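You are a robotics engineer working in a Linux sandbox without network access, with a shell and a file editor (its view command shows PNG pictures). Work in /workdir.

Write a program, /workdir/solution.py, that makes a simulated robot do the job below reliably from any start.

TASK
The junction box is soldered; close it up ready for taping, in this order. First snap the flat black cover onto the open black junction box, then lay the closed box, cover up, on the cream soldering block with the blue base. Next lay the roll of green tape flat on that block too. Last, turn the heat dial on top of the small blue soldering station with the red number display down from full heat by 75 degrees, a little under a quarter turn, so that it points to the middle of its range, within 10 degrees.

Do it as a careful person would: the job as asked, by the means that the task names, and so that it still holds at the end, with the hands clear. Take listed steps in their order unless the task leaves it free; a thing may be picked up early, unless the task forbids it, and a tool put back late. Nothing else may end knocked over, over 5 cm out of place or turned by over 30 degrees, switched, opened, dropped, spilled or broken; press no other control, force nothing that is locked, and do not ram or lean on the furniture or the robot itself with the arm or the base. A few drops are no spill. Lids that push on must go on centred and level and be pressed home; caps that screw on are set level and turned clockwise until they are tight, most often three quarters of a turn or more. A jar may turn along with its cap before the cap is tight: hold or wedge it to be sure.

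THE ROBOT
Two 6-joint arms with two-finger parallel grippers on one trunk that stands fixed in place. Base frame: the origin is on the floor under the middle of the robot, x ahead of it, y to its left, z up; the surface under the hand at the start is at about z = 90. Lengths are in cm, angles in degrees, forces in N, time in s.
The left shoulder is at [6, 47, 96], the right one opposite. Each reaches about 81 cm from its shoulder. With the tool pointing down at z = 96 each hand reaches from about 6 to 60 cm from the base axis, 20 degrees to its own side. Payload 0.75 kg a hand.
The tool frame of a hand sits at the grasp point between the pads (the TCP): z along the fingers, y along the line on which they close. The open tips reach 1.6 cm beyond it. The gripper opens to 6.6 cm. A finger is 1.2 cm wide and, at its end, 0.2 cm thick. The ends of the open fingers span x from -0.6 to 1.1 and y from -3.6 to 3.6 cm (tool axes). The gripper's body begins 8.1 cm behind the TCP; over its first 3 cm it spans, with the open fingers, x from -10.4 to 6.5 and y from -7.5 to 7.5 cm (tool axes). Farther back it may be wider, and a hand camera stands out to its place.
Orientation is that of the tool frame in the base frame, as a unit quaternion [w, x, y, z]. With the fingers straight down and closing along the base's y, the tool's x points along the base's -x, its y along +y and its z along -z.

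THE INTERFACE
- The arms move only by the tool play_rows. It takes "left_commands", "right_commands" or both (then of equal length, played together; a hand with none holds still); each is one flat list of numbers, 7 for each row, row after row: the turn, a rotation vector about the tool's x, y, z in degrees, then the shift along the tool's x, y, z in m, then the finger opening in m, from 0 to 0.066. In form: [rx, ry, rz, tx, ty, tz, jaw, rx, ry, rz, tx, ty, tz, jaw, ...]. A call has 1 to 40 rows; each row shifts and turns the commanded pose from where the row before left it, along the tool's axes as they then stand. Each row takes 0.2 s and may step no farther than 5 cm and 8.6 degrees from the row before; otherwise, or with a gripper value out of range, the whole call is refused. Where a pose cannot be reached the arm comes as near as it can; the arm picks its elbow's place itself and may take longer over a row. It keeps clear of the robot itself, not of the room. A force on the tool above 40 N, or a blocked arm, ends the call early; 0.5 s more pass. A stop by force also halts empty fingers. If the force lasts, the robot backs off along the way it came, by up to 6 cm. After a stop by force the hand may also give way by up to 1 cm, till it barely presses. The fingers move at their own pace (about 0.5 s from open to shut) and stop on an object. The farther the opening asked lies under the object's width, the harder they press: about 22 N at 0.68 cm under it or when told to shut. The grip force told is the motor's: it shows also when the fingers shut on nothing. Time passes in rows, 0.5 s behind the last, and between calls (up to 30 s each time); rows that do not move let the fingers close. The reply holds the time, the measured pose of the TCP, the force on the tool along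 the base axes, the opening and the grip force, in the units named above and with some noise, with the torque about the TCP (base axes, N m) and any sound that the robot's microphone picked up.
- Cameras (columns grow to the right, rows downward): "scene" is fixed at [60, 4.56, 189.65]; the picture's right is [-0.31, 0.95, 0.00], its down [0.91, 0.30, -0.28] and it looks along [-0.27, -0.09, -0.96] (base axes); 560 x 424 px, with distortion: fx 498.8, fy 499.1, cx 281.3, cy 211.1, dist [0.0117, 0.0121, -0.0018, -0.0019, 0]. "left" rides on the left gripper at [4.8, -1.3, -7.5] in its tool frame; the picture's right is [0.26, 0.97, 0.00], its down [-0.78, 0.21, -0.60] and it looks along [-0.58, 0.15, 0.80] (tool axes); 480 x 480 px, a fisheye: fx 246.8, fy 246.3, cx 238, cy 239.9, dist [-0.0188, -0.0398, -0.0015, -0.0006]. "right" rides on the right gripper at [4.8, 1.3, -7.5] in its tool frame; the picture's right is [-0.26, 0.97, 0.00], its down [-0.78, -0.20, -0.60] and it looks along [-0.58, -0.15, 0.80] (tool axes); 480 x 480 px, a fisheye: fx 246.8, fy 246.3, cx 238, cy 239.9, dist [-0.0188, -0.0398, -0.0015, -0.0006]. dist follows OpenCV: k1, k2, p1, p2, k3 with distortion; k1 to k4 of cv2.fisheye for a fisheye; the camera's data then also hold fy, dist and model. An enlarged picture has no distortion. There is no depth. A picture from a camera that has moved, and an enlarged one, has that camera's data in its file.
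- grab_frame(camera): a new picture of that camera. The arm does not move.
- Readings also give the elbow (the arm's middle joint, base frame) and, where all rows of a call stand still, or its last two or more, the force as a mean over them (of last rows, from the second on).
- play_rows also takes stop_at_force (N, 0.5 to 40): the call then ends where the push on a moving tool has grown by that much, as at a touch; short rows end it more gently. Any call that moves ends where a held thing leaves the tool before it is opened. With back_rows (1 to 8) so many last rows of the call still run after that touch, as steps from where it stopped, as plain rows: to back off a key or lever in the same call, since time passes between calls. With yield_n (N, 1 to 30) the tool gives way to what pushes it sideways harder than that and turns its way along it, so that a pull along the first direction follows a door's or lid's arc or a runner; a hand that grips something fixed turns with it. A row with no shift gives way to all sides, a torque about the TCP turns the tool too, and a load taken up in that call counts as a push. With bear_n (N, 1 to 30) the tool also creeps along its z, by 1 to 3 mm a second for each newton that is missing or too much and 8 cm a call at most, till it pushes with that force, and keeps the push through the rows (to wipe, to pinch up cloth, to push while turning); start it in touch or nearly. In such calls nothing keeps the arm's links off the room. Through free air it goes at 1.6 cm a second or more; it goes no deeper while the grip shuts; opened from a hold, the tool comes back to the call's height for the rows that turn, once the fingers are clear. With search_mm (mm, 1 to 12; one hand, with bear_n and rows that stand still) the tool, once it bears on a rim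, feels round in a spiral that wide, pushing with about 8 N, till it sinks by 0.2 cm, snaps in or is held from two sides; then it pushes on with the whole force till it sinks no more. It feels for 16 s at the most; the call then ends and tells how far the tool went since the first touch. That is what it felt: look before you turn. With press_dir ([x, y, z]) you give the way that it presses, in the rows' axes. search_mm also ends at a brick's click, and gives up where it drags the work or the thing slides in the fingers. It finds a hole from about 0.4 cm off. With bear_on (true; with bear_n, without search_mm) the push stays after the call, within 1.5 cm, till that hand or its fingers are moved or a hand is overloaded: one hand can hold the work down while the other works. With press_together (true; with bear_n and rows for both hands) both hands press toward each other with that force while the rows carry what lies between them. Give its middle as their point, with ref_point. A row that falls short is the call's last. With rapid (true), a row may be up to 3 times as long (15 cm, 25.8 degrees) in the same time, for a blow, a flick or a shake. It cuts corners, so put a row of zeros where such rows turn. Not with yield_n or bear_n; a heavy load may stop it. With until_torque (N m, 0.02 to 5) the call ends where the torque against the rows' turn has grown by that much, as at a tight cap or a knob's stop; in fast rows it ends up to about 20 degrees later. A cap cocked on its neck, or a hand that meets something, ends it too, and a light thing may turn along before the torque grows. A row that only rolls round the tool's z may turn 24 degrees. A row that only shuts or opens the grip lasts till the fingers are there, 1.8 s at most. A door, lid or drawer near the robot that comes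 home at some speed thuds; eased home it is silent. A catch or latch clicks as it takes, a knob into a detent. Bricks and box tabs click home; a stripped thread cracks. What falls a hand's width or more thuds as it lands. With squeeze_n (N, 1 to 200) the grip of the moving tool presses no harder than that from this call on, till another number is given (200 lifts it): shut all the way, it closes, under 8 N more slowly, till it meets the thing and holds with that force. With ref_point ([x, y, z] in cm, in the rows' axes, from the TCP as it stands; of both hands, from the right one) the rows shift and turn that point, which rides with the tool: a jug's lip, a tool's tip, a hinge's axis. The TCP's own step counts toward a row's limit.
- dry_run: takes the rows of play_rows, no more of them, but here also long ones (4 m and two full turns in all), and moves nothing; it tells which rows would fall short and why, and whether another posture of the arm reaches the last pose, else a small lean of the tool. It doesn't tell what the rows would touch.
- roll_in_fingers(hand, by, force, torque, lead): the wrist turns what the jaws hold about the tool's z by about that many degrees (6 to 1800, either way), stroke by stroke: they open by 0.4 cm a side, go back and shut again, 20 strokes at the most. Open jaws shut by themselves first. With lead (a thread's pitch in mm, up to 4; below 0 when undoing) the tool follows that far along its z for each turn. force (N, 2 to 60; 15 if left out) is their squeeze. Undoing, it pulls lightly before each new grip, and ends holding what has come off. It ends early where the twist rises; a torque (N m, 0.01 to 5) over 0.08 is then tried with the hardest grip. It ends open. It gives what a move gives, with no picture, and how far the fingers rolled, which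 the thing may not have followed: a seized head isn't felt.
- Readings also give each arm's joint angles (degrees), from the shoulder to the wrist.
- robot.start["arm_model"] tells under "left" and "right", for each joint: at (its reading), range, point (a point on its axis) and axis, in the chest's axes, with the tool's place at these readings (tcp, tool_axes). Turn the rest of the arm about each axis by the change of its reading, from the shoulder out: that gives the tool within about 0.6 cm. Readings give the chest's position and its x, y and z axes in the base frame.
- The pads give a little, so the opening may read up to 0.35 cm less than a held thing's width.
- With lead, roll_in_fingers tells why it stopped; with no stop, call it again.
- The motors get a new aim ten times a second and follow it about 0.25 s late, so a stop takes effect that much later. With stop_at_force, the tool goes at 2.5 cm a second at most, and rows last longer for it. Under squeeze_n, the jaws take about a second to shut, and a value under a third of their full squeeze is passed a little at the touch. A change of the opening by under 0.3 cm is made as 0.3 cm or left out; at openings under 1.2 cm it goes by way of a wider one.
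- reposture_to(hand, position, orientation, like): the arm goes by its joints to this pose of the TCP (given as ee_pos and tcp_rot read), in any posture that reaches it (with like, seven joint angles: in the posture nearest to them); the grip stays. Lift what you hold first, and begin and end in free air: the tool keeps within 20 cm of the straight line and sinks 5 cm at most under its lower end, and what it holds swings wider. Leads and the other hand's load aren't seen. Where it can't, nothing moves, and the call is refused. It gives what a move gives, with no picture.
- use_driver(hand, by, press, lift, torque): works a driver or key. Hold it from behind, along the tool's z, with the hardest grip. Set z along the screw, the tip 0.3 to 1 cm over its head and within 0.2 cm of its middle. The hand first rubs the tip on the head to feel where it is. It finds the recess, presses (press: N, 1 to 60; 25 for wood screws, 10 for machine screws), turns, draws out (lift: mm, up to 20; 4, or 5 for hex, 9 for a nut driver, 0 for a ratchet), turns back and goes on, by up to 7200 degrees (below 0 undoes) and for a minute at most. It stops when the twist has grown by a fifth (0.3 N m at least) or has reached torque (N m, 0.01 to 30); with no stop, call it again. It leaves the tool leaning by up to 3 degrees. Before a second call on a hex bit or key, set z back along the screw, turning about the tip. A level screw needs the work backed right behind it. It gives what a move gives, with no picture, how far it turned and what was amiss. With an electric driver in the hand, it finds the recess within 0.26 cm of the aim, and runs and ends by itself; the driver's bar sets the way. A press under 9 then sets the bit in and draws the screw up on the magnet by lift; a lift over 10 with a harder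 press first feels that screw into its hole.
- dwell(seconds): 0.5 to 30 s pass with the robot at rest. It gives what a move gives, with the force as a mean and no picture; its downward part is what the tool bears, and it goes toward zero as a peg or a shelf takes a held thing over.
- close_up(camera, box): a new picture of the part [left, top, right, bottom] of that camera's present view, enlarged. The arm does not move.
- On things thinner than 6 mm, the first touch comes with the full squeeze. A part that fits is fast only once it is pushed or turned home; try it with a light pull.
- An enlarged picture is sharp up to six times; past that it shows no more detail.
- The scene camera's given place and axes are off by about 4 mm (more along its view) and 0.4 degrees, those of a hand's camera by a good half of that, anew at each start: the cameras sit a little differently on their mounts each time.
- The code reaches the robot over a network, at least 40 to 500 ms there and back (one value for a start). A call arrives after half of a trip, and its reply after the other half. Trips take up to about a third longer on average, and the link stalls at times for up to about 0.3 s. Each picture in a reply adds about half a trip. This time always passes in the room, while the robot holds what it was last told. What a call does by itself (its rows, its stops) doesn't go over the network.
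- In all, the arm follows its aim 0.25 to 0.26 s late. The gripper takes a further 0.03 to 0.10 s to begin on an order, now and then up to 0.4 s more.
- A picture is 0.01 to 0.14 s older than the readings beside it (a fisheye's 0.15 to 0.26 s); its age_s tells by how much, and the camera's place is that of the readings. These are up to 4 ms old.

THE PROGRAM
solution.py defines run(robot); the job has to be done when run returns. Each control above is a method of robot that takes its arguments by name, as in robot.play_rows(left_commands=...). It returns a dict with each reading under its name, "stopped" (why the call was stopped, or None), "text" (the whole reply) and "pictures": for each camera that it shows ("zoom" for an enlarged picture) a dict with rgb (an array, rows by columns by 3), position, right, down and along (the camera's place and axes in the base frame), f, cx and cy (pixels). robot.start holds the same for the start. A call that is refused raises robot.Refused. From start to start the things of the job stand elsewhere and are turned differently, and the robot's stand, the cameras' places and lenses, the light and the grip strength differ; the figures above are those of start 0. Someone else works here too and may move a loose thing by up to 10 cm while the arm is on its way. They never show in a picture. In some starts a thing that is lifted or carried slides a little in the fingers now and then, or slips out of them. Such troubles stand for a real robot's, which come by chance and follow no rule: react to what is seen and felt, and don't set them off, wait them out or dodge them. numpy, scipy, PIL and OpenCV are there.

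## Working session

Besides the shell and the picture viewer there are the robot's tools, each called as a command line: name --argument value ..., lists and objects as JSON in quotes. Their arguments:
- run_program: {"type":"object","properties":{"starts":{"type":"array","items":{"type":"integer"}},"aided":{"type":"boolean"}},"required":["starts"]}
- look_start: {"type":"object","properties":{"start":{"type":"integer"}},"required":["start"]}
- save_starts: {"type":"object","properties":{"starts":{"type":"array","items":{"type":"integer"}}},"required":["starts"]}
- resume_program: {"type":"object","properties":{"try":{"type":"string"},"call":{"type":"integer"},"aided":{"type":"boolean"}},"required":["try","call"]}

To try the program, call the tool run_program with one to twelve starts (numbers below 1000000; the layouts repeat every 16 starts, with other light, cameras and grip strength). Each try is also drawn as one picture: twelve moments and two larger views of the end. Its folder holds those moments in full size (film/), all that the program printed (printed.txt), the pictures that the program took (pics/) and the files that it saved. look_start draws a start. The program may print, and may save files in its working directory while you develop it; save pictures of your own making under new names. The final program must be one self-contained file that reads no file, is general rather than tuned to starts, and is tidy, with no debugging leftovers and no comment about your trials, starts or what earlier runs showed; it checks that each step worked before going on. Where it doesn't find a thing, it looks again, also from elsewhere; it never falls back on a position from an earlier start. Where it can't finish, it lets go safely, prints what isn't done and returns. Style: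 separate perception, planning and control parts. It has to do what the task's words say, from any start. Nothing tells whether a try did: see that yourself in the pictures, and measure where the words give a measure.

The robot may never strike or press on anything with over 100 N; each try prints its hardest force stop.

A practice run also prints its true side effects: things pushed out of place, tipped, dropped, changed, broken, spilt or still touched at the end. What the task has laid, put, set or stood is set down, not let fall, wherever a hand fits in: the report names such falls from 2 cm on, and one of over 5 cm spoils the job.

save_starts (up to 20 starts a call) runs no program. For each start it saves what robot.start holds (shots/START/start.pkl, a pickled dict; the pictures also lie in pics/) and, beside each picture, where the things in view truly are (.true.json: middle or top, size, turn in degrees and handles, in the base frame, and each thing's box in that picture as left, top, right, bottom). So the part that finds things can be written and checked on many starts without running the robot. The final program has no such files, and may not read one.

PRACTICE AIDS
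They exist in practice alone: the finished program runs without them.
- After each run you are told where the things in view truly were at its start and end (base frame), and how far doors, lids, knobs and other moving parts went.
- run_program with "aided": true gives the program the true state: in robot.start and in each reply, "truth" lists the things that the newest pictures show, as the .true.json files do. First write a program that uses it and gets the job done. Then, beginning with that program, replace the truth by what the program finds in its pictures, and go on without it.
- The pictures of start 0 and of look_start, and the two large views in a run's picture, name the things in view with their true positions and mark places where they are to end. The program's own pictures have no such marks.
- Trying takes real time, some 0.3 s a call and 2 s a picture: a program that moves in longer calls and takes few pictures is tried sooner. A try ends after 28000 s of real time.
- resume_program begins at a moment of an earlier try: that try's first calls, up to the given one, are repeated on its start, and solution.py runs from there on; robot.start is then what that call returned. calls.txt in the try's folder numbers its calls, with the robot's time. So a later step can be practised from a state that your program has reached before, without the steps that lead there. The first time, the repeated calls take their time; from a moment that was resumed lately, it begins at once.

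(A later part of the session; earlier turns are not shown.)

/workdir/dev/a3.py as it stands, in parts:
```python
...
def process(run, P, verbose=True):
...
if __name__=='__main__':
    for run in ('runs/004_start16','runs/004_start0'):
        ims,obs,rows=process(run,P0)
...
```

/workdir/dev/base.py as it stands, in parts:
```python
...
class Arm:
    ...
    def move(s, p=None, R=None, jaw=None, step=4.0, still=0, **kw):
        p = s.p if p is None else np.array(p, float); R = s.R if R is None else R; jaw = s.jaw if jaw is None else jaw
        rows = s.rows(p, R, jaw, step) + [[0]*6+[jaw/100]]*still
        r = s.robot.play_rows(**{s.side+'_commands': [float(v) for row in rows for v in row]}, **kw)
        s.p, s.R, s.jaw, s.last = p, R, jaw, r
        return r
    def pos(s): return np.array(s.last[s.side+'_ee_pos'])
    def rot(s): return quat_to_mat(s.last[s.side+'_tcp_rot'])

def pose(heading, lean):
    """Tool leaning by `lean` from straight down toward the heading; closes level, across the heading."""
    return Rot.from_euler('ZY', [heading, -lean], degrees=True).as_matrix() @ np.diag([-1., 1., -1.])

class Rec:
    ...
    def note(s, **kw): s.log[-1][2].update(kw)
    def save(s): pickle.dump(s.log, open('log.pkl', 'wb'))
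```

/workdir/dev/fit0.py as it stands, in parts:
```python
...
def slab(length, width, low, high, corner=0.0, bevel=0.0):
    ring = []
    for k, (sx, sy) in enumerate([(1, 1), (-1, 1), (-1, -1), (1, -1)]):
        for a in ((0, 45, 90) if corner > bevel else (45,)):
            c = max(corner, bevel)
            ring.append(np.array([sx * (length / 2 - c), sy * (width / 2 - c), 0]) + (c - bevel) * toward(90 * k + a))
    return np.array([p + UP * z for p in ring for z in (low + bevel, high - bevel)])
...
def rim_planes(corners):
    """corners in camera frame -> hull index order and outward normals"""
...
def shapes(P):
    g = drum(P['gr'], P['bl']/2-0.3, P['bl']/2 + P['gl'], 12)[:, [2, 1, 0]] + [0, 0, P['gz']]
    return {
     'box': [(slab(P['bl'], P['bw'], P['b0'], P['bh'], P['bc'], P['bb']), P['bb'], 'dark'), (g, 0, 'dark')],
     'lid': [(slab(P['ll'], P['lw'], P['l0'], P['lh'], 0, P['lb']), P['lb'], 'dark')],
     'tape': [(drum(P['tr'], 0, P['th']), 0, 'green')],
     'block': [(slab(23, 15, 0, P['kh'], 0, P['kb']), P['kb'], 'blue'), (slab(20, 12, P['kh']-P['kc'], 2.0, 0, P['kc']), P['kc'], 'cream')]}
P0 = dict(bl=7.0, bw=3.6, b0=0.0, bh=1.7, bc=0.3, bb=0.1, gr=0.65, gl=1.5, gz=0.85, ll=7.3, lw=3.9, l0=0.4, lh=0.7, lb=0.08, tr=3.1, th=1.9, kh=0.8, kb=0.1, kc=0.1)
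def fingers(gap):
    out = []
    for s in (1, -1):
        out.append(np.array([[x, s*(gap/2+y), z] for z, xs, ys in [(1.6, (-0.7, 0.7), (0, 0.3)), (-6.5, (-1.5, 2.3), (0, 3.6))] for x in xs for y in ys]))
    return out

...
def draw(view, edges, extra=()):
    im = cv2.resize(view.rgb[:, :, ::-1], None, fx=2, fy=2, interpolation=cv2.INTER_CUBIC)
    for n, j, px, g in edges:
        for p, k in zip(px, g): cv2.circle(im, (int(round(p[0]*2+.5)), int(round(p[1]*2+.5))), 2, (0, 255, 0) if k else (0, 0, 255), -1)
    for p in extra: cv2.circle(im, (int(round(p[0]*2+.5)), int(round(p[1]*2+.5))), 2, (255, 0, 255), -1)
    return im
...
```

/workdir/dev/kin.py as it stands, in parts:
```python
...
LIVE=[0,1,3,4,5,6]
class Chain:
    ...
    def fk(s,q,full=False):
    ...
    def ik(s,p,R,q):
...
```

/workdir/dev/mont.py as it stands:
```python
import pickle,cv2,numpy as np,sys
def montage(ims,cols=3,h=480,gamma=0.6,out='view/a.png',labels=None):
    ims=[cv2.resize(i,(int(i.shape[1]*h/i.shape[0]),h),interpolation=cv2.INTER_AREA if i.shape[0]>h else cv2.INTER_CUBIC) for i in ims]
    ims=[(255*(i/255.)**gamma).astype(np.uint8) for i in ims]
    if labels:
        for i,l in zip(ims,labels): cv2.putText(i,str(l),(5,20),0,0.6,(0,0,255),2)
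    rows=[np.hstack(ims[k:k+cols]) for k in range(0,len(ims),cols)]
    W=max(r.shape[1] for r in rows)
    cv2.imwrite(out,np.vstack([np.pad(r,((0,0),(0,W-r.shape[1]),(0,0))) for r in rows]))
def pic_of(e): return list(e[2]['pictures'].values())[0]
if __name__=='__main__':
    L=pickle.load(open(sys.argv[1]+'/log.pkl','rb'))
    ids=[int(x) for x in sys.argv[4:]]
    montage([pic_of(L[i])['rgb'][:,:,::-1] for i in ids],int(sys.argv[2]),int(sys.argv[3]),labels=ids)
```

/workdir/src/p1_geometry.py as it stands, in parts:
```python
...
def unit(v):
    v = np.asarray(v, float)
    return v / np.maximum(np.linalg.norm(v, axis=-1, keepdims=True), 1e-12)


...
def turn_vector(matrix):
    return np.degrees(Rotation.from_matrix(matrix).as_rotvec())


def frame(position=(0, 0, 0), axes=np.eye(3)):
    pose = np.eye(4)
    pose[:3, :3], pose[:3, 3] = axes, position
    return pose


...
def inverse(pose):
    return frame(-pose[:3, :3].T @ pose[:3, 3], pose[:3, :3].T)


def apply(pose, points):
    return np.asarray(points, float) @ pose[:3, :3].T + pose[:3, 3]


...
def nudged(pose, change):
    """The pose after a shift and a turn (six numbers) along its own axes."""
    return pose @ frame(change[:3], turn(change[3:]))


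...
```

View /workdir/view/a.png

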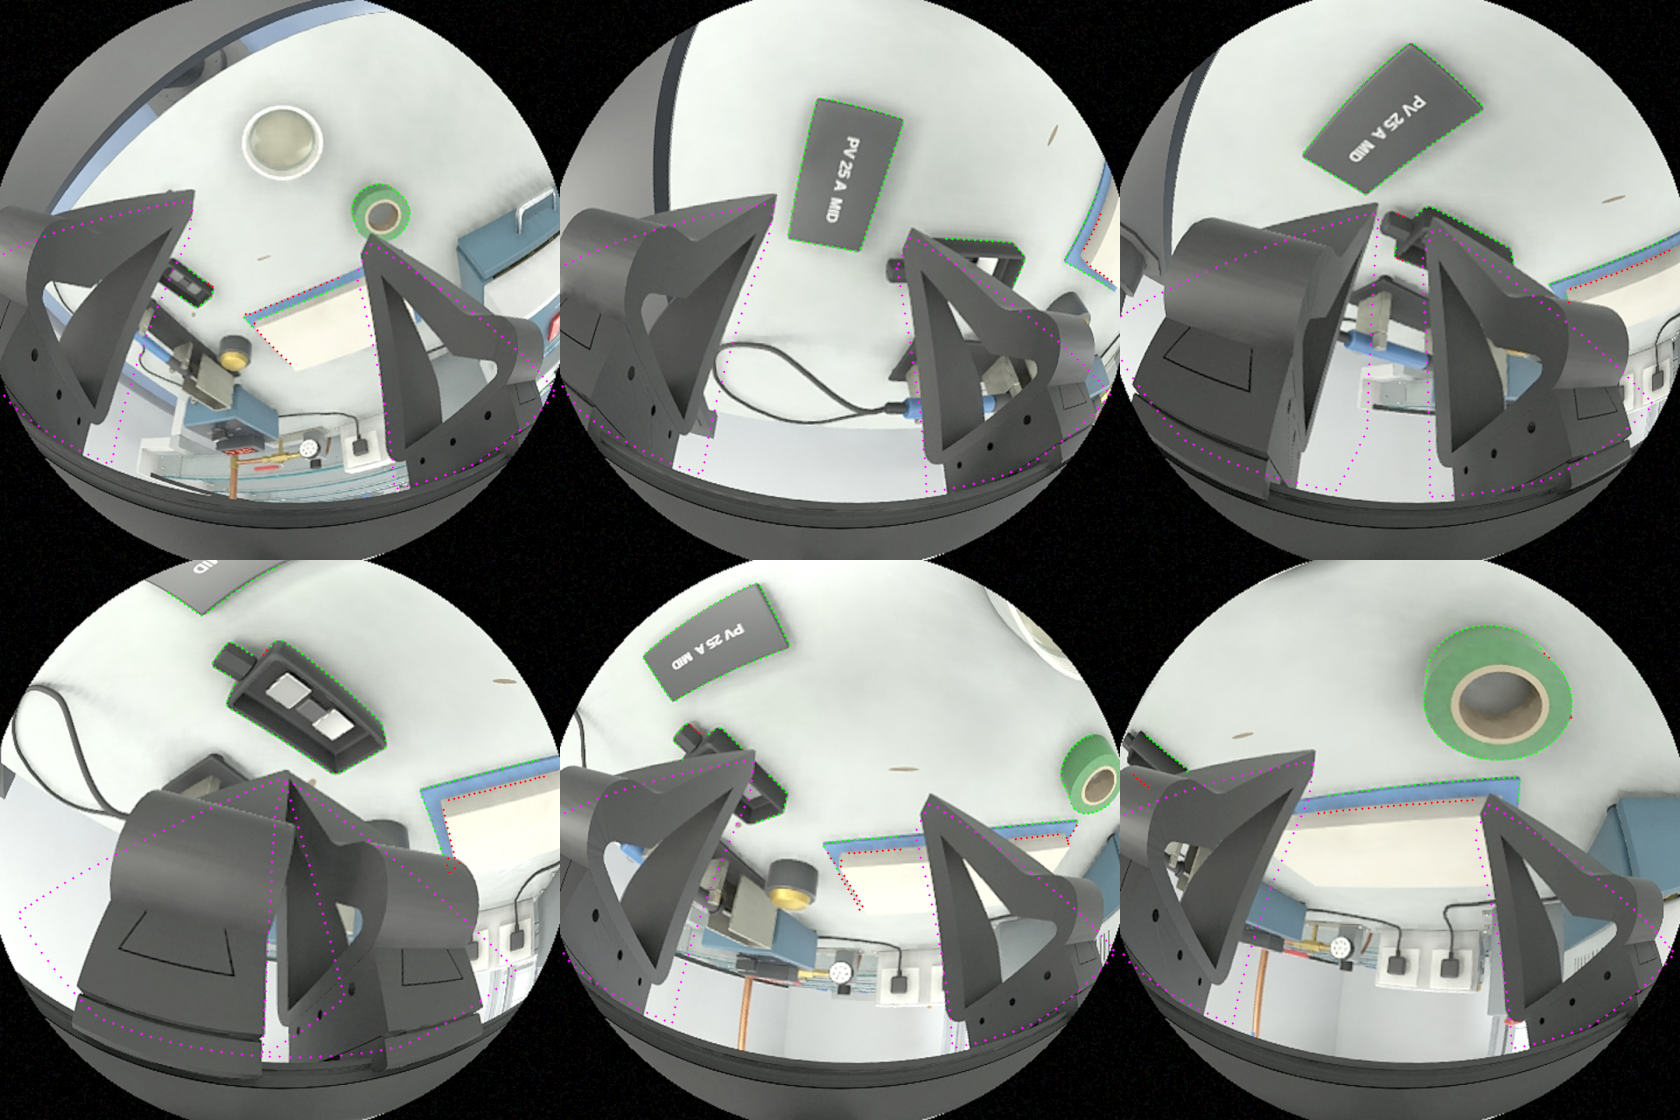

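```bash
cd /workdir; python3 - <<'EOF'
s=open('dev/fit0.py').read()
s=s.replace("""for z, xs, ys in [(1.6, (-0.7, 0.7), (0, 0.3)), (-6.5, (-1.5, 2.3), (0, 3.6))] for x in xs for y in ys]))""",
"""for z, xs, ys in [(1.6, (-0.6, 0.6), (0, 0.25)), (-5.5, (-1.2, 1.4), (0, 3.6))] for x in xs for y in ys]))
        out.append(np.array([[x, s*(gap/2+y), z] for z, xs, ys in [(-3.0, (-1.0, 2.3), (0.9, 3.4)), (-8, (-2.0, 2.3), (0.2, 3.4))] for x in xs for y in ys]))""")
s=s.replace("kh=0.8","kh=0.3")
open('dev/fit0.py','w').write(s)
EOF
cat > dev/a4.py <<'EOF'
from a3 import *
P=dict(P0)
keys=[k for k in P if k not in('ll',)]
def unproj(v,px):
    x=np.c_[(px-v.centre)/v.focal,np.ones(len(px))]
    if v.fisheye:
        td=np.linalg.norm(x[:,:2],axis=1); t=np.linspace(0,1.35,500); t=np.interp(td,t*np.polyval([*v.dist[::-1],1],t*t),t)
        return np.c_[x[:,:2]/td[:,None]*np.sin(t)[:,None],np.cos(t)]
    return unit(x)
def resid(o,S,x):
    v,c,ps,edges=o; out=[]; c=nudged(c,x[:6]); names=list(ps)
    for n,j,px,g in edges:
        i=names.index(n); T=nudged(ps[n],np.r_[x[6+3*i:8+3*i],0,0,0,x[8+3*i]])
        pts,bev,kind=S[n][j]; cc=apply(inverse(c)@T,pts); order,N=rim_planes(cc)
        r=unproj(v,px); D=r@N.T; k=D.argmax(1)
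        a,b=cc[order][k],cc[np.roll(order,-1)][k]; u=unit(b-a)
        dist=np.linalg.norm(np.cross(a,u),axis=1)/np.linalg.norm(np.cross(r,u),axis=1)
        out.append((D.max(1)-bev/dist)*v.focal[0])
    return np.concatenate(out)
for it in range(4):
    obs=[]
    for run in ('runs/004_start16','runs/004_start0'): obs+=process(run,P,False)[1]
    H=np.eye(len(keys))/0.1**2; g=np.array([(P[k]-P0[k])/0.1**2 for k in keys]); tot=[]
    Ss=[shapes({**P,k:P[k]+1e-3}) for k in keys]; S=shapes(P)
    for o in obs:
        sd=np.r_[[1.5]*3+[6]*3 if o[0].fisheye else [.5]*3+[.3]*3,[.05,.05,.4]*len(o[2])]; x=np.zeros(len(sd))
        r=resid(o,S,x); w=1/(1+(r/0.5)**2)/.25; tot.append(np.median(np.abs(r)))
        Jx=np.stack([(resid(o,S,1e-4*e)-r)/1e-4 for e in np.eye(len(x))],1); Jp=np.stack([(resid(o,s,x)-r)/1e-3 for s in Ss],1)
        Hx=np.linalg.inv(Jx.T@(w[:,None]*Jx)+np.diag(sd**-2.)); C=Jp.T@(w[:,None]*Jx)
        H+=Jp.T@(w[:,None]*Jp)-C@Hx@C.T; g+=Jp.T@(w*r)-C@Hx@Jx.T@(w*r)
    d=-np.linalg.solve(H,g)
    for k,dd in zip(keys,d): P[k]+=dd
    print(np.mean(tot),{k:round(float(v),3) for k,v in P.items()})
pickle.dump(P,open('dev/P.pkl','wb'))
for run in ('runs/004_start0',): ims,obs,rows=process(run,P)
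montage([ims[k] for k in (4,5,13)],3,500)
EOF
time python3 dev/a4.py
```

```text
0.22223657855270762 {'bl': 6.975, 'bw': 3.595, 'b0': -0.027, 'bh': 1.615, 'bc': 0.35, 'bb': 0.139, 'gr': 0.658, 'gl': 1.484, 'gz': 0.781, 'll': 7.3, 'lw': 3.9, 'l0': 0.283, 'lh': 0.748, 'lb': 0.21, 'tr': 3.071, 'th': 1.86, 'kh': 0.125, 'kb': 0.108, 'kc': -0.18}
0.2676034688891353 {'bl': 6.961, 'bw': 3.588, 'b0': -0.104, 'bh': 1.514, 'bc': 0.374, 'bb': 0.155, 'gr': 0.659, 'gl': 1.468, 'gz': 0.691, 'll': 7.3, 'lw': 3.892, 'l0': 0.212, 'lh': 0.674, 'lb': 0.207, 'tr': 3.054, 'th': 1.83, 'kh': -0.13, 'kb': -0.024, 'kc': -0.39}
0.24211879709782186 {'bl': 6.951, 'bw': 3.585, 'b0': -0.133, 'bh': 1.471, 'bc': 0.391, 'bb': 0.164, 'gr': 0.66, 'gl': 1.455, 'gz': 0.652, 'll': 7.3, 'lw': 3.889, 'l0': 0.186, 'lh': 0.633, 'lb': 0.196, 'tr': 3.039, 'th': 1.825, 'kh': -0.269, 'kb': -0.101, 'kc': -0.566}
0.24125108704071854 {'bl': 6.945, 'bw': 3.581, 'b0': -0.097, 'bh': 1.487, 'bc': 0.398, 'bb': 0.159, 'gr': 0.661, 'gl': 1.449, 'gz': 0.677, 'll': 7.3, 'lw': 3.889, 'l0': 0.202, 'lh': 0.653, 'lb': 0.201, 'tr': 3.026, 'th': 1.829, 'kh': -0.268, 'kb': -0.125, 'kc': -0.621}
box [ 0.09 -0.69  0.  ] -0.7820366397338603 {('box', 0): (103, 104), ('box', 1): (15, 21)} 0.45504353264152597
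lid [ 0.2  -0.65  0.  ] -0.43547761390692585 {('lid', 0): (116, 116)} 0.057452594464270944
tape [ 0.3  -0.64  0.  ] 30.018658287314338 {('tape', 0): (45, 112)} 0.5473646930218811
block [ 0.31 -0.75  0.  ] -0.6288656154965793 {('block', 0): (197, 218), ('block', 1): (0, 200)} 0.5182415872152898
10 l [ 31.79  20.07 110.19] dp [ 0.42 -0.32  0.19] dr [-1.15 -1.66 -0.96] tool dr [-0.35 -1.99  0.97] sd 0.3 0.49 77 79 0.3
12 l [ 32.     4.34 100.32] dp [-0.04 -0.58  0.23] dr [-1.73 -1.22 -1.12] tool dr [-1.21 -1.74  1.12] sd 0.1 0.24 144 149 0.29
14 l [32.12  3.89 95.68] dp [-0.19 -0.62  0.26] dr [-1.88 -1.4  -1.2 ] tool dr [-1.38 -1.9   1.2 ] sd 0.08 0.26 130 134 0.18
16 l [31.95  3.97 93.84] dp [-0.17 -0.38  0.38] dr [-1.34 -1.86 -0.64] tool dr [-1.44 -1.33  1.35] sd 0.07 0.21 114 118 0.21
18 l [34.04  4.25 95.49] dp [-0.16 -0.5   0.51] dr [-1.23 -1.76 -1.32] tool dr [-0.31 -1.95  1.57] sd 0.07 0.26 137 137 0.14
20 l [39.97  0.94 96.47] dp [-0.2  -0.58  0.38] dr [-1.09 -2.2  -1.2 ] tool dr [-0.4  -2.24  1.52] sd 0.07 0.29 151 160 0.23
22 l [39.92  1.07 96.26] dp [-0.31 -0.59  0.09] dr [ 1.89 -3.06  1.09] tool dr [-2.47  2.83  0.19] sd 0.1 0.5 105 127 0.4
24 l [40.02  2.27 96.2 ] dp [-0.32 -0.68  0.46] dr [-0.8  -1.96 -1.63] tool dr [ 0.54 -2.11  1.55] sd 0.06 0.3 153 153 0.23
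26 l [40.07  2.2  97.22] dp [-0.28 -0.77  0.41] dr [-0.05 -1.33 -1.96] tool dr [ 1.36 -1.3   1.44] sd 0.05 0.14 166 172 0.39
28 l [38.05  9.77 96.85] dp [-0.03 -0.52  0.49] dr [-0.77 -1.58 -1.61] tool dr [ 0.42 -1.76  1.55] sd 0.05 0.15 178 190 0.23
30 l [43.92 22.06 97.4 ] dp [ 0.19 -0.26  0.02] dr [-1.22 -2.69 -1.99] tool dr [-0.26 -2.93  2.01] sd 0.19 0.79 117 121 0.19
32 l [44.14 21.89 96.29] dp [ 0.12 -0.37  0.36] dr [-0.33 -1.94 -1.53] tool dr [ 0.   -1.83  1.69] sd 0.09 0.33 141 146 0.2
34 l [52.01 14.29 98.14] dp [-0.41  0.13  0.72] dr [-0.02 -3.34 -0.65] tool dr [-1.28 -2.76  1.52] sd 0.14 0.6 114 116 0.13
36 l [54.11 13.88 96.27] dp [-0.71 -0.04  0.62] dr [ 0.03 -5.69 -1.01] tool dr [-1.66 -4.64  3.01] sd 0.15 0.86 91 96 0.13
38 l [ 40.17  12.1  100.57] dp [-0.06 -0.09  0.22] dr [-0.43 -2.03  0.13] tool dr [-1.83 -0.44  0.88] sd 0.12 0.26 129 131 0.15
40 l [36.28  7.68 96.63] dp [-0.33  0.38  0.21] dr [ 1.1  -1.75  0.08] tool dr [-1.26  0.09  1.64] sd 0.07 0.23 161 165 0.28
46 r [ 30.29 -10.63 110.21] dp [-0.66  1.03  0.66] dr [ 4.77  1.18 -1.89] tool dr [-4.21 -2.51  1.93] sd 0.21 0.32 105 106 0.42
48 r [32.21 -0.34 98.66] dp [-0.23  0.8   0.91] dr [ 5.54  1.71 -3.48] tool dr [-0.4  -5.51  3.91] sd 0.06 0.14 168 168 0.26
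50 r [32.19  3.34 95.41] dp [-0.07  0.74  0.94] dr [ 5.58  1.83 -3.77] tool dr [-0.09 -5.56  4.21] sd 0.05 0.12 179 179 0.25
52 r [37.92 -0.29 96.43] dp [-0.21  0.56  0.81] dr [ 6.06  1.48 -3.05] tool dr [-2.69 -4.13  4.89] sd 0.06 0.22 126 126 0.22
54 r [ 40.07  -0.49 100.25] dp [-0.73  0.59  0.07] dr [ 6.11  2.16 -0.81] tool dr [-4.81  0.51  4.39] sd 0.07 0.21 171 176 0.25
56 r [ 45.25  -9.87 104.58] dp [-0.48  0.36  0.65] dr [ 6.11  0.03 -1.84] tool dr [-3.75 -3.02  4.19] sd 0.14 0.21 127 131 0.26
real	0m29.060s
user	0m28.140s
sys	0m0.619s
```

View /workdir/view/a.png

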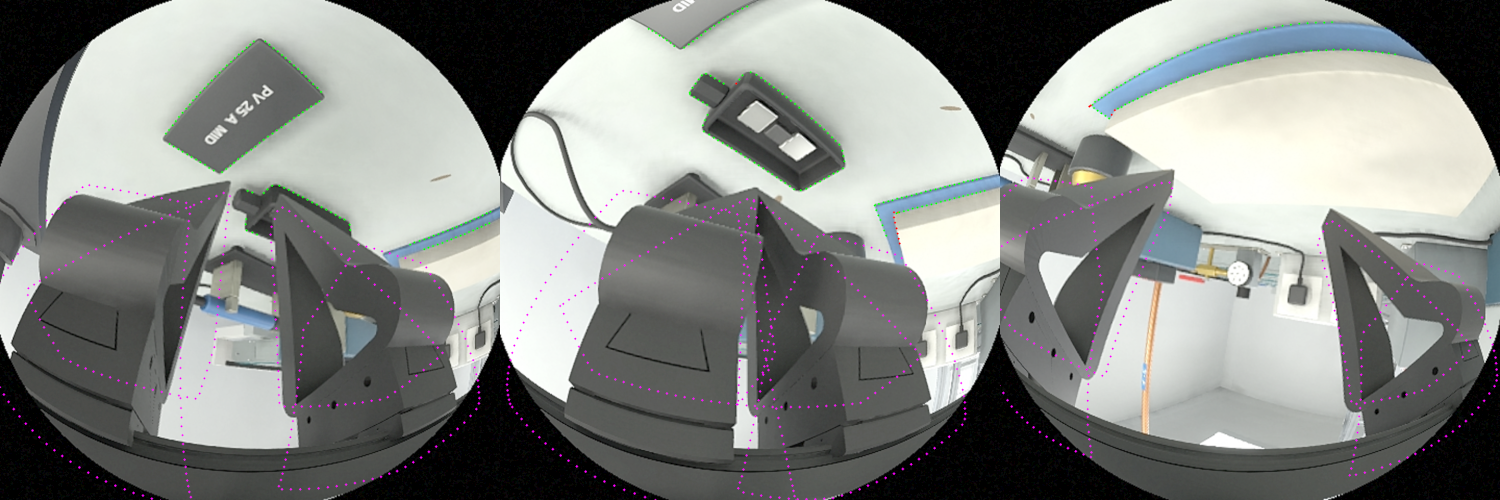

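```bash
cd /workdir; python3 - <<'EOF'
s=open('dev/fit0.py').read()
s=s.replace("slab(20, 12,","slab(P['cl'], P['cw'],").replace("kh=0.3","kh=0.4, cl=20.6, cw=12.6")
open('dev/fit0.py','w').write(s)
s=open('dev/a4.py').read()
s=s.replace("not in('ll',)","not in('ll','b0','th','lh')")
open('dev/a4.py','w').write(s)
EOF
python3 dev/a4.py
```

```text
0.20586107443308468 {'bl': 6.955, 'bw': 3.582, 'b0': 0.0, 'bh': 1.598, 'bc': 0.342, 'bb': 0.105, 'gr': 0.656, 'gl': 1.486, 'gz': 0.779, 'll': 7.3, 'lw': 3.897, 'l0': 0.269, 'lh': 0.7, 'lb': 0.184, 'tr': 3.06, 'th': 1.9, 'kh': 0.375, 'cl': 20.648, 'cw': 12.476, 'kb': 0.152, 'kc': -0.013}
0.19038478512991291 {'bl': 6.946, 'bw': 3.576, 'b0': 0.0, 'bh': 1.586, 'bc': 0.372, 'bb': 0.132, 'gr': 0.658, 'gl': 1.464, 'gz': 0.767, 'll': 7.3, 'lw': 3.896, 'l0': 0.229, 'lh': 0.7, 'lb': 0.217, 'tr': 3.037, 'th': 1.9, 'kh': 0.368, 'cl': 20.651, 'cw': 12.463, 'kb': 0.161, 'kc': -0.034}
0.19211146208406715 {'bl': 6.946, 'bw': 3.575, 'b0': 0.0, 'bh': 1.58, 'bc': 0.393, 'bb': 0.15, 'gr': 0.658, 'gl': 1.45, 'gz': 0.762, 'll': 7.3, 'lw': 3.896, 'l0': 0.2, 'lh': 0.7, 'lb': 0.242, 'tr': 3.021, 'th': 1.9, 'kh': 0.36, 'cl': 20.647, 'cw': 12.46, 'kb': 0.164, 'kc': -0.045}
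0.17178642702189809 {'bl': 6.942, 'bw': 3.572, 'b0': 0.0, 'bh': 1.582, 'bc': 0.403, 'bb': 0.161, 'gr': 0.659, 'gl': 1.444, 'gz': 0.762, 'll': 7.3, 'lw': 3.896, 'l0': 0.177, 'lh': 0.7, 'lb': 0.257, 'tr': 3.007, 'th': 1.9, 'kh': 0.357, 'cl': 20.644, 'cw': 12.458, 'kb': 0.168, 'kc': -0.052}
box [ 0.11 -0.69  0.  ] -0.7631968306851888 {('box', 0): (103, 104), ('box', 1): (16, 21)} 0.5456709927431708
lid [ 0.2  -0.65  0.  ] -0.4365301269002373 {('lid', 0): (113, 113)} 0.06360313522181463
tape [ 0.3  -0.64  0.  ] 23.791867939630606 {('tape', 0): (43, 111)} 0.5520248877146092
block [ 0.31 -0.82  0.  ] -0.661876153162126 {('block', 0): (214, 214), ('block', 1): (195, 196)} 0.12368018197288587
10 l [ 31.79  20.07 110.19] dp [ 0.25 -0.17  0.11] dr [-1.54 -2.22 -1.13] tool dr [-0.46 -2.66  1.14] sd 0.26 0.4 77 77 0.21
12 l [ 32.     4.34 100.32] dp [-0.09 -0.63  0.25] dr [-1.52 -1.55 -1.18] tool dr [-1.53 -1.53  1.18] sd 0.1 0.24 146 146 0.18
14 l [32.12  3.89 95.68] dp [-0.21 -0.67  0.28] dr [-1.54 -1.7  -1.29] tool dr [-1.68 -1.56  1.3 ] sd 0.08 0.26 131 131 0.11
16 l [31.95  3.97 93.84] dp [-0.16 -0.4   0.4 ] dr [-1.41 -2.14 -1.02] tool dr [-1.54 -1.4   1.81] sd 0.07 0.21 111 111 0.16
18 l [34.04  4.25 95.49] dp [-0.19 -0.51  0.53] dr [-1.28 -2.19 -1.31] tool dr [-0.64 -2.2   1.7 ] sd 0.07 0.26 136 136 0.11
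20 l [39.97  0.94 96.47] dp [-0.24 -0.59  0.44] dr [-1.04 -2.61 -1.22] tool dr [-0.7  -2.46  1.68] sd 0.07 0.28 154 155 0.21
22 l [39.92  1.07 96.26] dp [-0.29 -0.61  0.16] dr [ 2.14 -3.15  0.96] tool dr [-2.4   3.09  0.3 ] sd 0.1 0.5 107 126 0.41
24 l [40.02  2.27 96.2 ] dp [-0.35 -0.69  0.52] dr [-0.74 -2.35 -1.61] tool dr [ 0.31 -2.41  1.65] sd 0.06 0.31 154 154 0.23
26 l [40.07  2.2  97.22] dp [-0.34 -0.74  0.45] dr [-0.21 -1.94 -2.04] tool dr [ 1.62 -1.87  1.36] sd 0.05 0.14 162 167 0.24
28 l [38.05  9.77 96.85] dp [-0.12 -0.55  0.54] dr [-0.83 -2.17 -1.63] tool dr [ 0.19 -2.31  1.65] sd 0.05 0.15 179 183 0.22
30 l [43.92 22.06 97.4 ] dp [ 0.36 -0.3  -0.01] dr [-0.71 -2.3  -1.07] tool dr [-0.52 -2.34  1.09] sd 0.18 0.76 118 121 0.21
32 l [44.14 21.89 96.29] dp [ 0.14 -0.37  0.39] dr [-0.47 -2.31 -1.26] tool dr [-0.16 -2.22  1.47] sd 0.09 0.34 142 144 0.22
34 l [52.01 14.29 98.14] dp [-0.15 -0.59  0.2 ] dr [-1.02 -3.81 -1.81] tool dr [-0.21 -3.71  2.25] sd 0.16 0.73 108 108 0.08
36 l [54.11 13.88 96.27] dp [ 0.18 -0.54  0.29] dr [-0.58  1.6  -1.43] tool dr [1.98 1.   0.08] sd 0.23 1.67 89 89 0.11
38 l [ 40.17  12.1  100.57] dp [ 0.11 -0.19  0.18] dr [-0.75 -1.92 -0.73] tool dr [-1.32 -0.74  1.58] sd 0.12 0.27 126 127 0.16
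40 l [36.28  7.68 96.63] dp [-0.43 -0.    0.24] dr [ 1.56 -2.15  0.77] tool dr [-2.16  0.28  1.7 ] sd 0.08 0.23 151 162 0.31
46 r [ 30.29 -10.63 110.21] dp [-0.83  1.02  0.62] dr [ 4.84  0.71 -1.92] tool dr [-3.93 -2.89  1.94] sd 0.25 0.39 101 101 0.27
48 r [32.21 -0.34 98.66] dp [-0.27  0.83  0.94] dr [ 5.43  1.37 -3.53] tool dr [-0.06 -5.39  3.83] sd 0.07 0.14 165 165 0.23
50 r [32.19  3.34 95.41] dp [-0.08  0.75  0.96] dr [ 5.52  1.56 -3.8 ] tool dr [ 0.17 -5.5   4.13] sd 0.05 0.12 174 174 0.21
52 r [37.92 -0.29 96.43] dp [-0.23  0.56  0.85] dr [ 6.11  1.16 -3.08] tool dr [-2.47 -4.36  4.8 ] sd 0.06 0.22 125 125 0.21
54 r [ 40.07  -0.49 100.25] dp [-0.81  0.58  0.1 ] dr [ 6.08  1.56 -0.73] tool dr [-4.71 -0.07  4.21] sd 0.07 0.2 170 170 0.21
56 r [ 45.25  -9.87 104.58] dp [-0.48  0.42  0.73] dr [ 6.02 -0.12 -1.85] tool dr [-3.61 -3.09  4.13] sd 0.12 0.18 126 126 0.18
```

```bash
cd /workdir; python3 - <<'EOF'
import sys; sys.path.insert(0,'dev')
s=open('dev/fit0.py').read()
s=s.replace("cw=12.6","cw=12.45")
open('dev/fit0.py','w').write(s)
from a3 import *
P=dict(P0); P.update(bh=1.6,gz=0.78,bc=0.35)
ims,obs,rows=process('runs/004_start0',P,False)
a=draw(obs[0][0],obs[0][3])[130:720,380:740]
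L=pickle.load(open('runs/004_start0/log.pkl','rb'))
b=pic_of(L[41])['rgb'][190:380,90:400,::-1][::-1,::-1]
montage([a,b],2,600,gamma=0.45)
EOF
```

```text
(no output)
```

View /workdir/view/a.png

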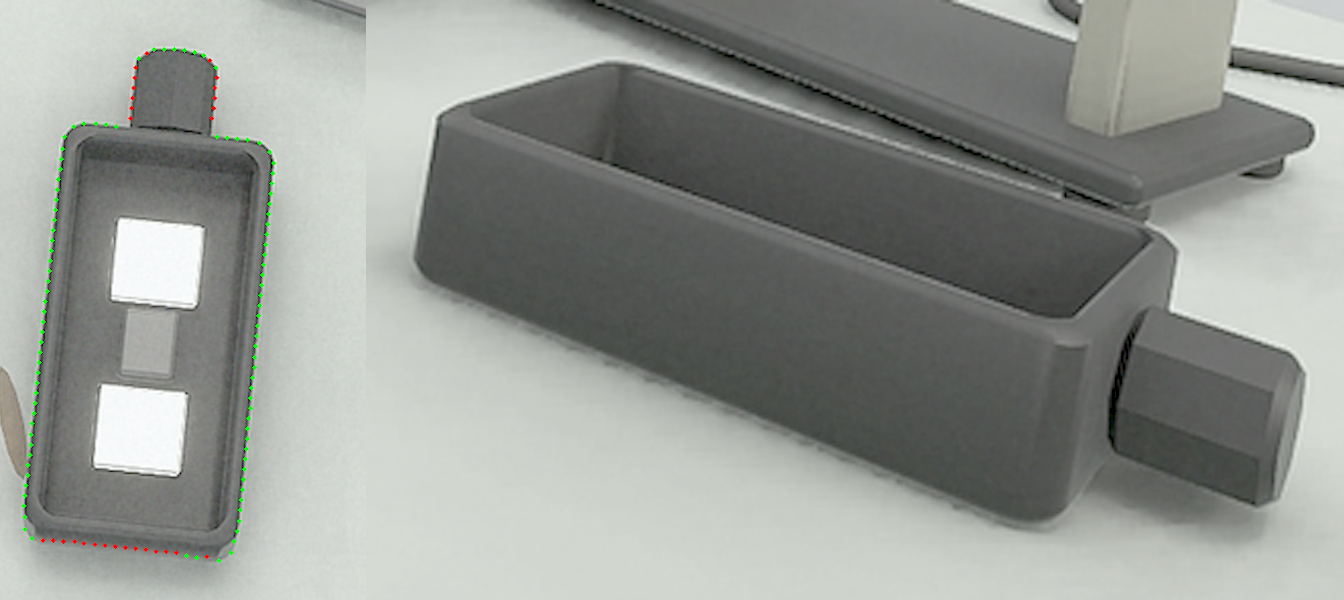

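```bash
cd /workdir; python3 - <<'EOF'
s=open('dev/a4.py').read()
s=s.replace("not in('ll','b0','th','lh')","not in('ll','lw','bl','bw','tr','th','kc')").replace("P=dict(P0)","P0.update(kc=0.03,b0=0.1,gr=0.7,cl=20.65,l0=.3,lb=.15); P=dict(P0)")
s=s.replace("ims,obs,rows=process(run,P)","ims,obs,rows=process(run,P,False)")
open('dev/a4.py','w').write(s)
EOF
python3 dev/a4.py | tail -2
cat > dev/a5.py <<'EOF'
from a3 import *
from kin import *
from scipy.optimize import least_squares
P=pickle.load(open('dev/P.pkl','rb'))
def grav(ch,q):
    p,R,Pt,A=ch.fk(q,True)
    ms=[(0.8,(Pt[1]+Pt[2])/2+0.2*(Pt[2]-Pt[1]),1),(0.35,(Pt[2]+Pt[3])/2,2),(0.4,(Pt[3]+Pt[4])/2,3),(0.2,p-R[:,2]*15,4),(0.6,p-R[:,2]*9-R[:,0]*1.5,5)]
    return np.array([sum(m*9.81*np.cross((c-Pt[j])/100,[0,0,-1])@A[j] for m,c,k in ms if k>=j) for j in range(6)])
if __name__=='__main__':
  for run in ('runs/004_start16','runs/004_start0'):
    ims,obs,rows=process(run,P,False); st=pickle.load(open(run+'/log.pkl','rb'))[0][2]
    for side in ('left','right'):
        ch=Chain(st,side); R=[r for r in rows if r[0]==side]
        Q=[ch.ik(r[2][:3,3],r[2][:3,:3],r[1][LIVE]) for r in R]; G=[grav(ch,q) for q in Q]
        def errs(x):
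            out=[]
            for q,g,r in zip(Q,G,R):
                p,M=ch.fk(q+x[:6]+x[6:12]*g+x[18:24]*np.tanh(g/0.05)); T=nudged(frame(p,M),x[12:18]); E=inverse(T)@r[3]
                out.append(np.r_[E[:3,3],turn_vector(E[:3,:3])])
            return np.array(out)
        sd=np.r_[[2]*6,[1]*6,[.5]*3,[2]*3,[.5]*6]
        W=np.array([np.r_[[r[4][:3].max()]*3,[r[4][3:].max()]*3] for r in R])
        s=least_squares(lambda x:np.r_[(errs(x)/W).ravel(),x/sd],np.zeros(24),loss='soft_l1')
        print(run,side,'\n',s.x.reshape(4,6))
        if side=='left': print(np.c_[errs(s.x),np.array(G)[:,1:5]])
EOF
python3 dev/a5.py
```

```text
0.13566650027001614 {'bl': 7.0, 'bw': 3.6, 'b0': -0.02, 'bh': 1.587, 'bc': 0.421, 'bb': 0.19, 'gr': 0.675, 'gl': 1.44, 'gz': 0.745, 'll': 7.3, 'lw': 3.9, 'l0': 0.137, 'lh': 0.751, 'lb': 0.302, 'tr': 3.1, 'th': 1.9, 'kh': 0.436, 'cl': 20.668, 'cw': 12.47, 'kb': 0.217, 'kc': 0.03}
0.13413970791333601 {'bl': 7.0, 'bw': 3.6, 'b0': -0.025, 'bh': 1.573, 'bc': 0.427, 'bb': 0.185, 'gr': 0.673, 'gl': 1.436, 'gz': 0.737, 'll': 7.3, 'lw': 3.9, 'l0': 0.119, 'lh': 0.772, 'lb': 0.338, 'tr': 3.1, 'th': 1.9, 'kh': 0.439, 'cl': 20.666, 'cw': 12.469, 'kb': 0.227, 'kc': 0.03}
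runs/004_start16 left 
 [[ 0.89 -1.24  0.03 -0.95 -1.7  -0.09]
 [ 0.    0.07  0.24  0.84  0.07 -0.  ]
 [ 0.33  0.09 -0.08 -0.21 -0.2   0.09]
 [ 0.   -0.07  0.   -0.18 -0.14 -0.  ]]
[[-0.8  -1.04 -0.3  -1.58  2.05 -1.79  5.22  3.73  0.    0.09]
 [ 0.02 -0.    0.   -0.03 -0.18  0.01  7.93  3.75 -0.04  0.08]
 [-0.06  0.04  0.04  0.15 -0.08  0.1   7.91  3.74 -0.04  0.09]
 [-0.    0.03 -0.01  0.32 -0.22  0.29  6.96  3.75 -0.22  0.26]
 [-0.05  0.   -0.03  0.01  0.28 -0.09  6.9   3.88 -0.02  0.37]
 [-0.01  0.    0.05 -0.1  -0.28  0.11  7.94  4.01  0.03  0.39]
 [ 0.02 -0.3   0.06 -2.56  0.45 -0.39  8.46  3.84 -0.4   0.14]
 [-0.03 -0.01 -0.01 -0.14  0.02 -0.06  7.75  3.97  0.21  0.36]
 [-0.    0.04 -0.01  0.03 -0.04 -0.13  8.39  3.79  0.48  0.08]
 [ 0.    0.   -0.01  0.28  0.08  0.09  6.78  3.86  0.13  0.29]
 [ 0.13  0.14 -0.06  0.65  0.27  0.44  6.92  3.71  0.    0.09]
 [ 0.11 -0.01 -0.11 -0.21  0.23  0.14  5.76  3.81  0.02  0.38]
 [ 0.1  -0.21  0.08 -1.22 -1.08  0.27  7.54  4.05  0.01  0.45]
 [ 0.07  0.19  0.07  0.51  0.34 -0.23  7.43  4.01 -0.    0.57]
 [ 0.3   0.07 -0.16 -0.09 -0.3   0.1   6.59  3.86 -0.35  0.19]
 [-0.02 -0.21  0.04 -1.26  1.06 -0.24  5.45  3.65 -0.11  0.02]]
runs/004_start16 right 
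 [[ 0.04 -2.79  0.44  3.51 -3.47  1.23]
 [ 0.    0.14  0.33  0.9  -0.23  0.  ]
 [ 0.43 -0.08 -0.38  0.17 -0.73  1.23]
 [-0.   -0.1   0.03 -0.22 -0.13  0.01]]
runs/004_start0 left 
 [[ 0.84 -0.92  0.06 -1.04 -1.57 -0.14]
 [-0.    0.08  0.11  0.21 -0.02 -0.  ]
 [-0.09 -0.01 -0.22 -0.14 -0.69  0.14]
 [ 0.   -0.05  0.   -0.09 -0.05 -0.02]]
[[ 0.   -0.36  0.03 -0.45  0.16 -0.46  5.3   3.72  0.    0.09]
 [ 0.    0.02  0.    0.08 -0.1   0.05  7.87  3.75 -0.05  0.08]
 [-0.05 -0.05 -0.02  0.07 -0.09  0.05  7.94  3.74 -0.04  0.09]
 [ 0.02 -0.01 -0.06 -0.   -0.51  0.23  6.96  3.76 -0.22  0.26]
 [-0.03  0.04 -0.05  0.07  0.01 -0.03  6.91  3.88 -0.02  0.37]
 [-0.03  0.01  0.04 -0.22 -0.16  0.02  7.99  4.02  0.03  0.4 ]
 [-0.09 -0.16  0.05 -1.29  2.04 -0.58  8.47  3.85 -0.4   0.14]
 [-0.01 -0.03  0.04 -0.28 -0.03 -0.1   7.73  3.97  0.2   0.36]
 [ 0.02  0.02  0.02  0.05 -0.11 -0.12  8.39  3.79  0.48  0.08]
 [-0.01  0.01 -0.05  0.27  0.16  0.04  6.76  3.86  0.12  0.29]
 [-0.02  0.17 -0.05  0.91  0.59 -0.01  6.95  3.72  0.    0.1 ]
 [ 0.06  0.05 -0.08 -0.23  0.31 -0.05  5.8   3.83  0.02  0.38]
 [ 0.24 -0.07  0.16 -0.3  -2.25  0.69  7.57  4.05  0.    0.45]
 [-0.01  0.27  0.3   1.43  1.82 -1.16  7.47  4.01 -0.01  0.57]
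 [ 0.21  0.16 -0.04  0.22 -0.08  0.15  6.6   3.87 -0.35  0.19]
 [ 0.   -0.15  0.05 -1.08  0.99  0.03  5.51  3.67 -0.11  0.01]]
runs/004_start0 right 
 [[-0.03 -3.03  0.11  3.43 -3.48  1.12]
 [ 0.    0.15  0.48  0.71 -0.4   0.  ]
 [ 0.13 -0.31  0.23  0.2  -0.78  1.12]
 [-0.   -0.11  0.01 -0.12 -0.13  0.02]]
```

```bash
cd /workdir; cat > dev/e4.py <<'EOF'
def run(robot):
    robot = Rec(robot)
    try: go(robot)
    finally: robot.save()
def go(robot):
    a = Arm(robot, 'left'); b = Arm(robot, 'right')
    def mv(*x, **k):
        a.move(*x, **k); robot.note(cmd_p=a.p.copy(), cmd_R=a.R.copy())
        if a.last['stopped']:
            print(a.last['stopped']); a.p, a.R = a.pos(), a.rot()
    def dw(t):
        robot.dwell(seconds=t); robot.note(cmd_p=a.p.copy(), cmd_R=a.R.copy())
    b.move([25, -35, 115])
    mv([44, 6, 99], pose(-50, 25), 0, step=1.5)
    mv([41, 11, 99], step=1)
    for i in range(5): mv()
    for i in range(3): dw(0.5)
    mv([44, 6, 99], step=1)
    mv([41, 11, 99], step=0.3)
    for i in range(4): dw(0.5)
    dw(5)
    mv([44, 6, 99], step=1)
    mv([41, 11, 99], step=1, still=10)
    time.sleep(3); mv()
    mv([41, 11, 93], step=0.5)
    for i in range(14):
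        mv(a.p - [0, 0, 0.3])
        if np.linalg.norm(a.last['left_force']) > 30: break
    dw(1); dw(2)
    mv([41, 11, 96], step=0.5)
EOF
cat dev/base.py dev/e4.py > solution.py
cat > dev/a2.py <<'EOF'
import sys,pickle; sys.path.insert(0,'dev')
from base import *; from kin import *
np.set_printoptions(precision=2,suppress=True,linewidth=200)
L=pickle.load(open(sys.argv[1]+'/log.pkl','rb'))
c=Chain(L[0][2],'left')
for n,kw,r in L:
    if 'cmd_p' not in r: continue
    q=np.array(r['left_joint angles'])[LIVE]
    qc=c.ik(r['cmd_p'],r['cmd_R'],q)
    print(n[:2],r['clock'],r['cmd_p'],np.array(r['left_ee_pos']),'dq',(q-qc).round(1),r['left_force'])
EOF
```

```text
(no output)
```

run_program --starts '[32]' --aided true

```text
start 32: the program ran to its end; ended at 64 s after 39 calls; force stops 0; side effects: none; picture: runs/005_start32/film.png
truly, at the start (base frame, cm): middle junction box middle [39.9, 0.6, 90.8], turned -167.0 degrees; soldering block top [57.5, 14.7, 92.0], turned -91.0 degrees; insulating tape middle [43.8, 25.3, 90.9], turned 168.0 degrees; soldering heat dial middle [68.0, -15.0, 98.5], turned to 75.0 degrees (shut -75.0, open 75.0); flux dish middle [32.0, 20.0, 91.4], turned -90.0 degrees; middle junction box lid middle [32.0, 4.0, 90.3], turned -90.0 degrees; soldering iron middle [48.8, -8.3, 95.0], turned -90.0 degrees; soldering iron cord middle [40.1, -17.2, 90.8]; soldering iron stand middle [50.8, -8.5, 93.6], turned -90.0 degrees; soldering block middle [57.5, 14.7, 91.0], turned -91.0 degrees; soldering tip cleaner middle [54.5, -1.5, 92.1], turned -90.0 degrees; test button middle [60.5, 37.5, 105.6], slid to -0.0 (shut 0.0, open 0.5); cell tester power switch middle [60.5, 43.5, 105.7], turned to 8.0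 degrees (shut 8.0, open -8.0); grey bench drawer middle [40.2, 15.0, 73.9], slid to 0.0 (shut 0.0, open 36.0)
truly, at the end (base frame, cm): middle junction box middle [39.9, 0.6, 90.8], turned -167.0 degrees; soldering block top [57.5, 14.7, 92.0], turned -91.0 degrees; insulating tape middle [43.8, 25.3, 90.9], turned 168.0 degrees; soldering heat dial middle [68.0, -15.0, 98.5], turned to 75.0 degrees (shut -75.0, open 75.0); middle junction box lid middle [32.0, 4.0, 90.3], turned -90.0 degrees; flux dish middle [32.0, 20.0, 91.4], turned -90.0 degrees; soldering block middle [57.5, 14.7, 91.0], turned -91.0 degrees; soldering tip cleaner middle [54.5, -1.5, 92.1], turned -90.0 degrees; soldering iron middle [48.8, -8.3, 95.0], turned -90.0 degrees; grey bench drawer middle [40.2, 15.0, 73.9], slid to 0.0 (shut 0.0, open 36.0); soldering iron stand middle [50.8, -8.5, 93.6], turned -90.0 degrees; soldering iron cord middle [40.1, -17.2, 90.8]; test button middle [60.5, 37.5, 105.6], slid to -0.0 (shut 0.0, open 0.5); cell tester power switch middle [60.5, 43.5, 105.7], turned to 8.0 degrees (shut 8.0, open -8.0); soldering station middle [71.5, -15.0, 95.1], turned -90.0 degrees; cell tester drawer middle [60.2, 47.5, 93.1], slid to 0.0 (shut 0.0, open 16.5)
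truly, parts that move: soldering heat dial turns from -75 (shut) to 75 (open) degrees: 75 at the start, 75 to 75 on the way, 75 at the end; test button slides from 0 (shut) to 5 (open) mm: -0 at the start, -0 to -0 on the way, -0 at the end; cell tester power switch turns from 8 (shut) to -8 (open) degrees: 8 at the start, 8 to 8 on the way, 8 at the end; grey bench drawer slides from 0 (shut) to 360 (open) mm: 0 at the start, 0 to 0 on the way, 0 at the end; cell tester drawer slides from 0 (shut) to 165 (open) mm: 0 at the start, 0 to 0 on the way, 0 at the end
```

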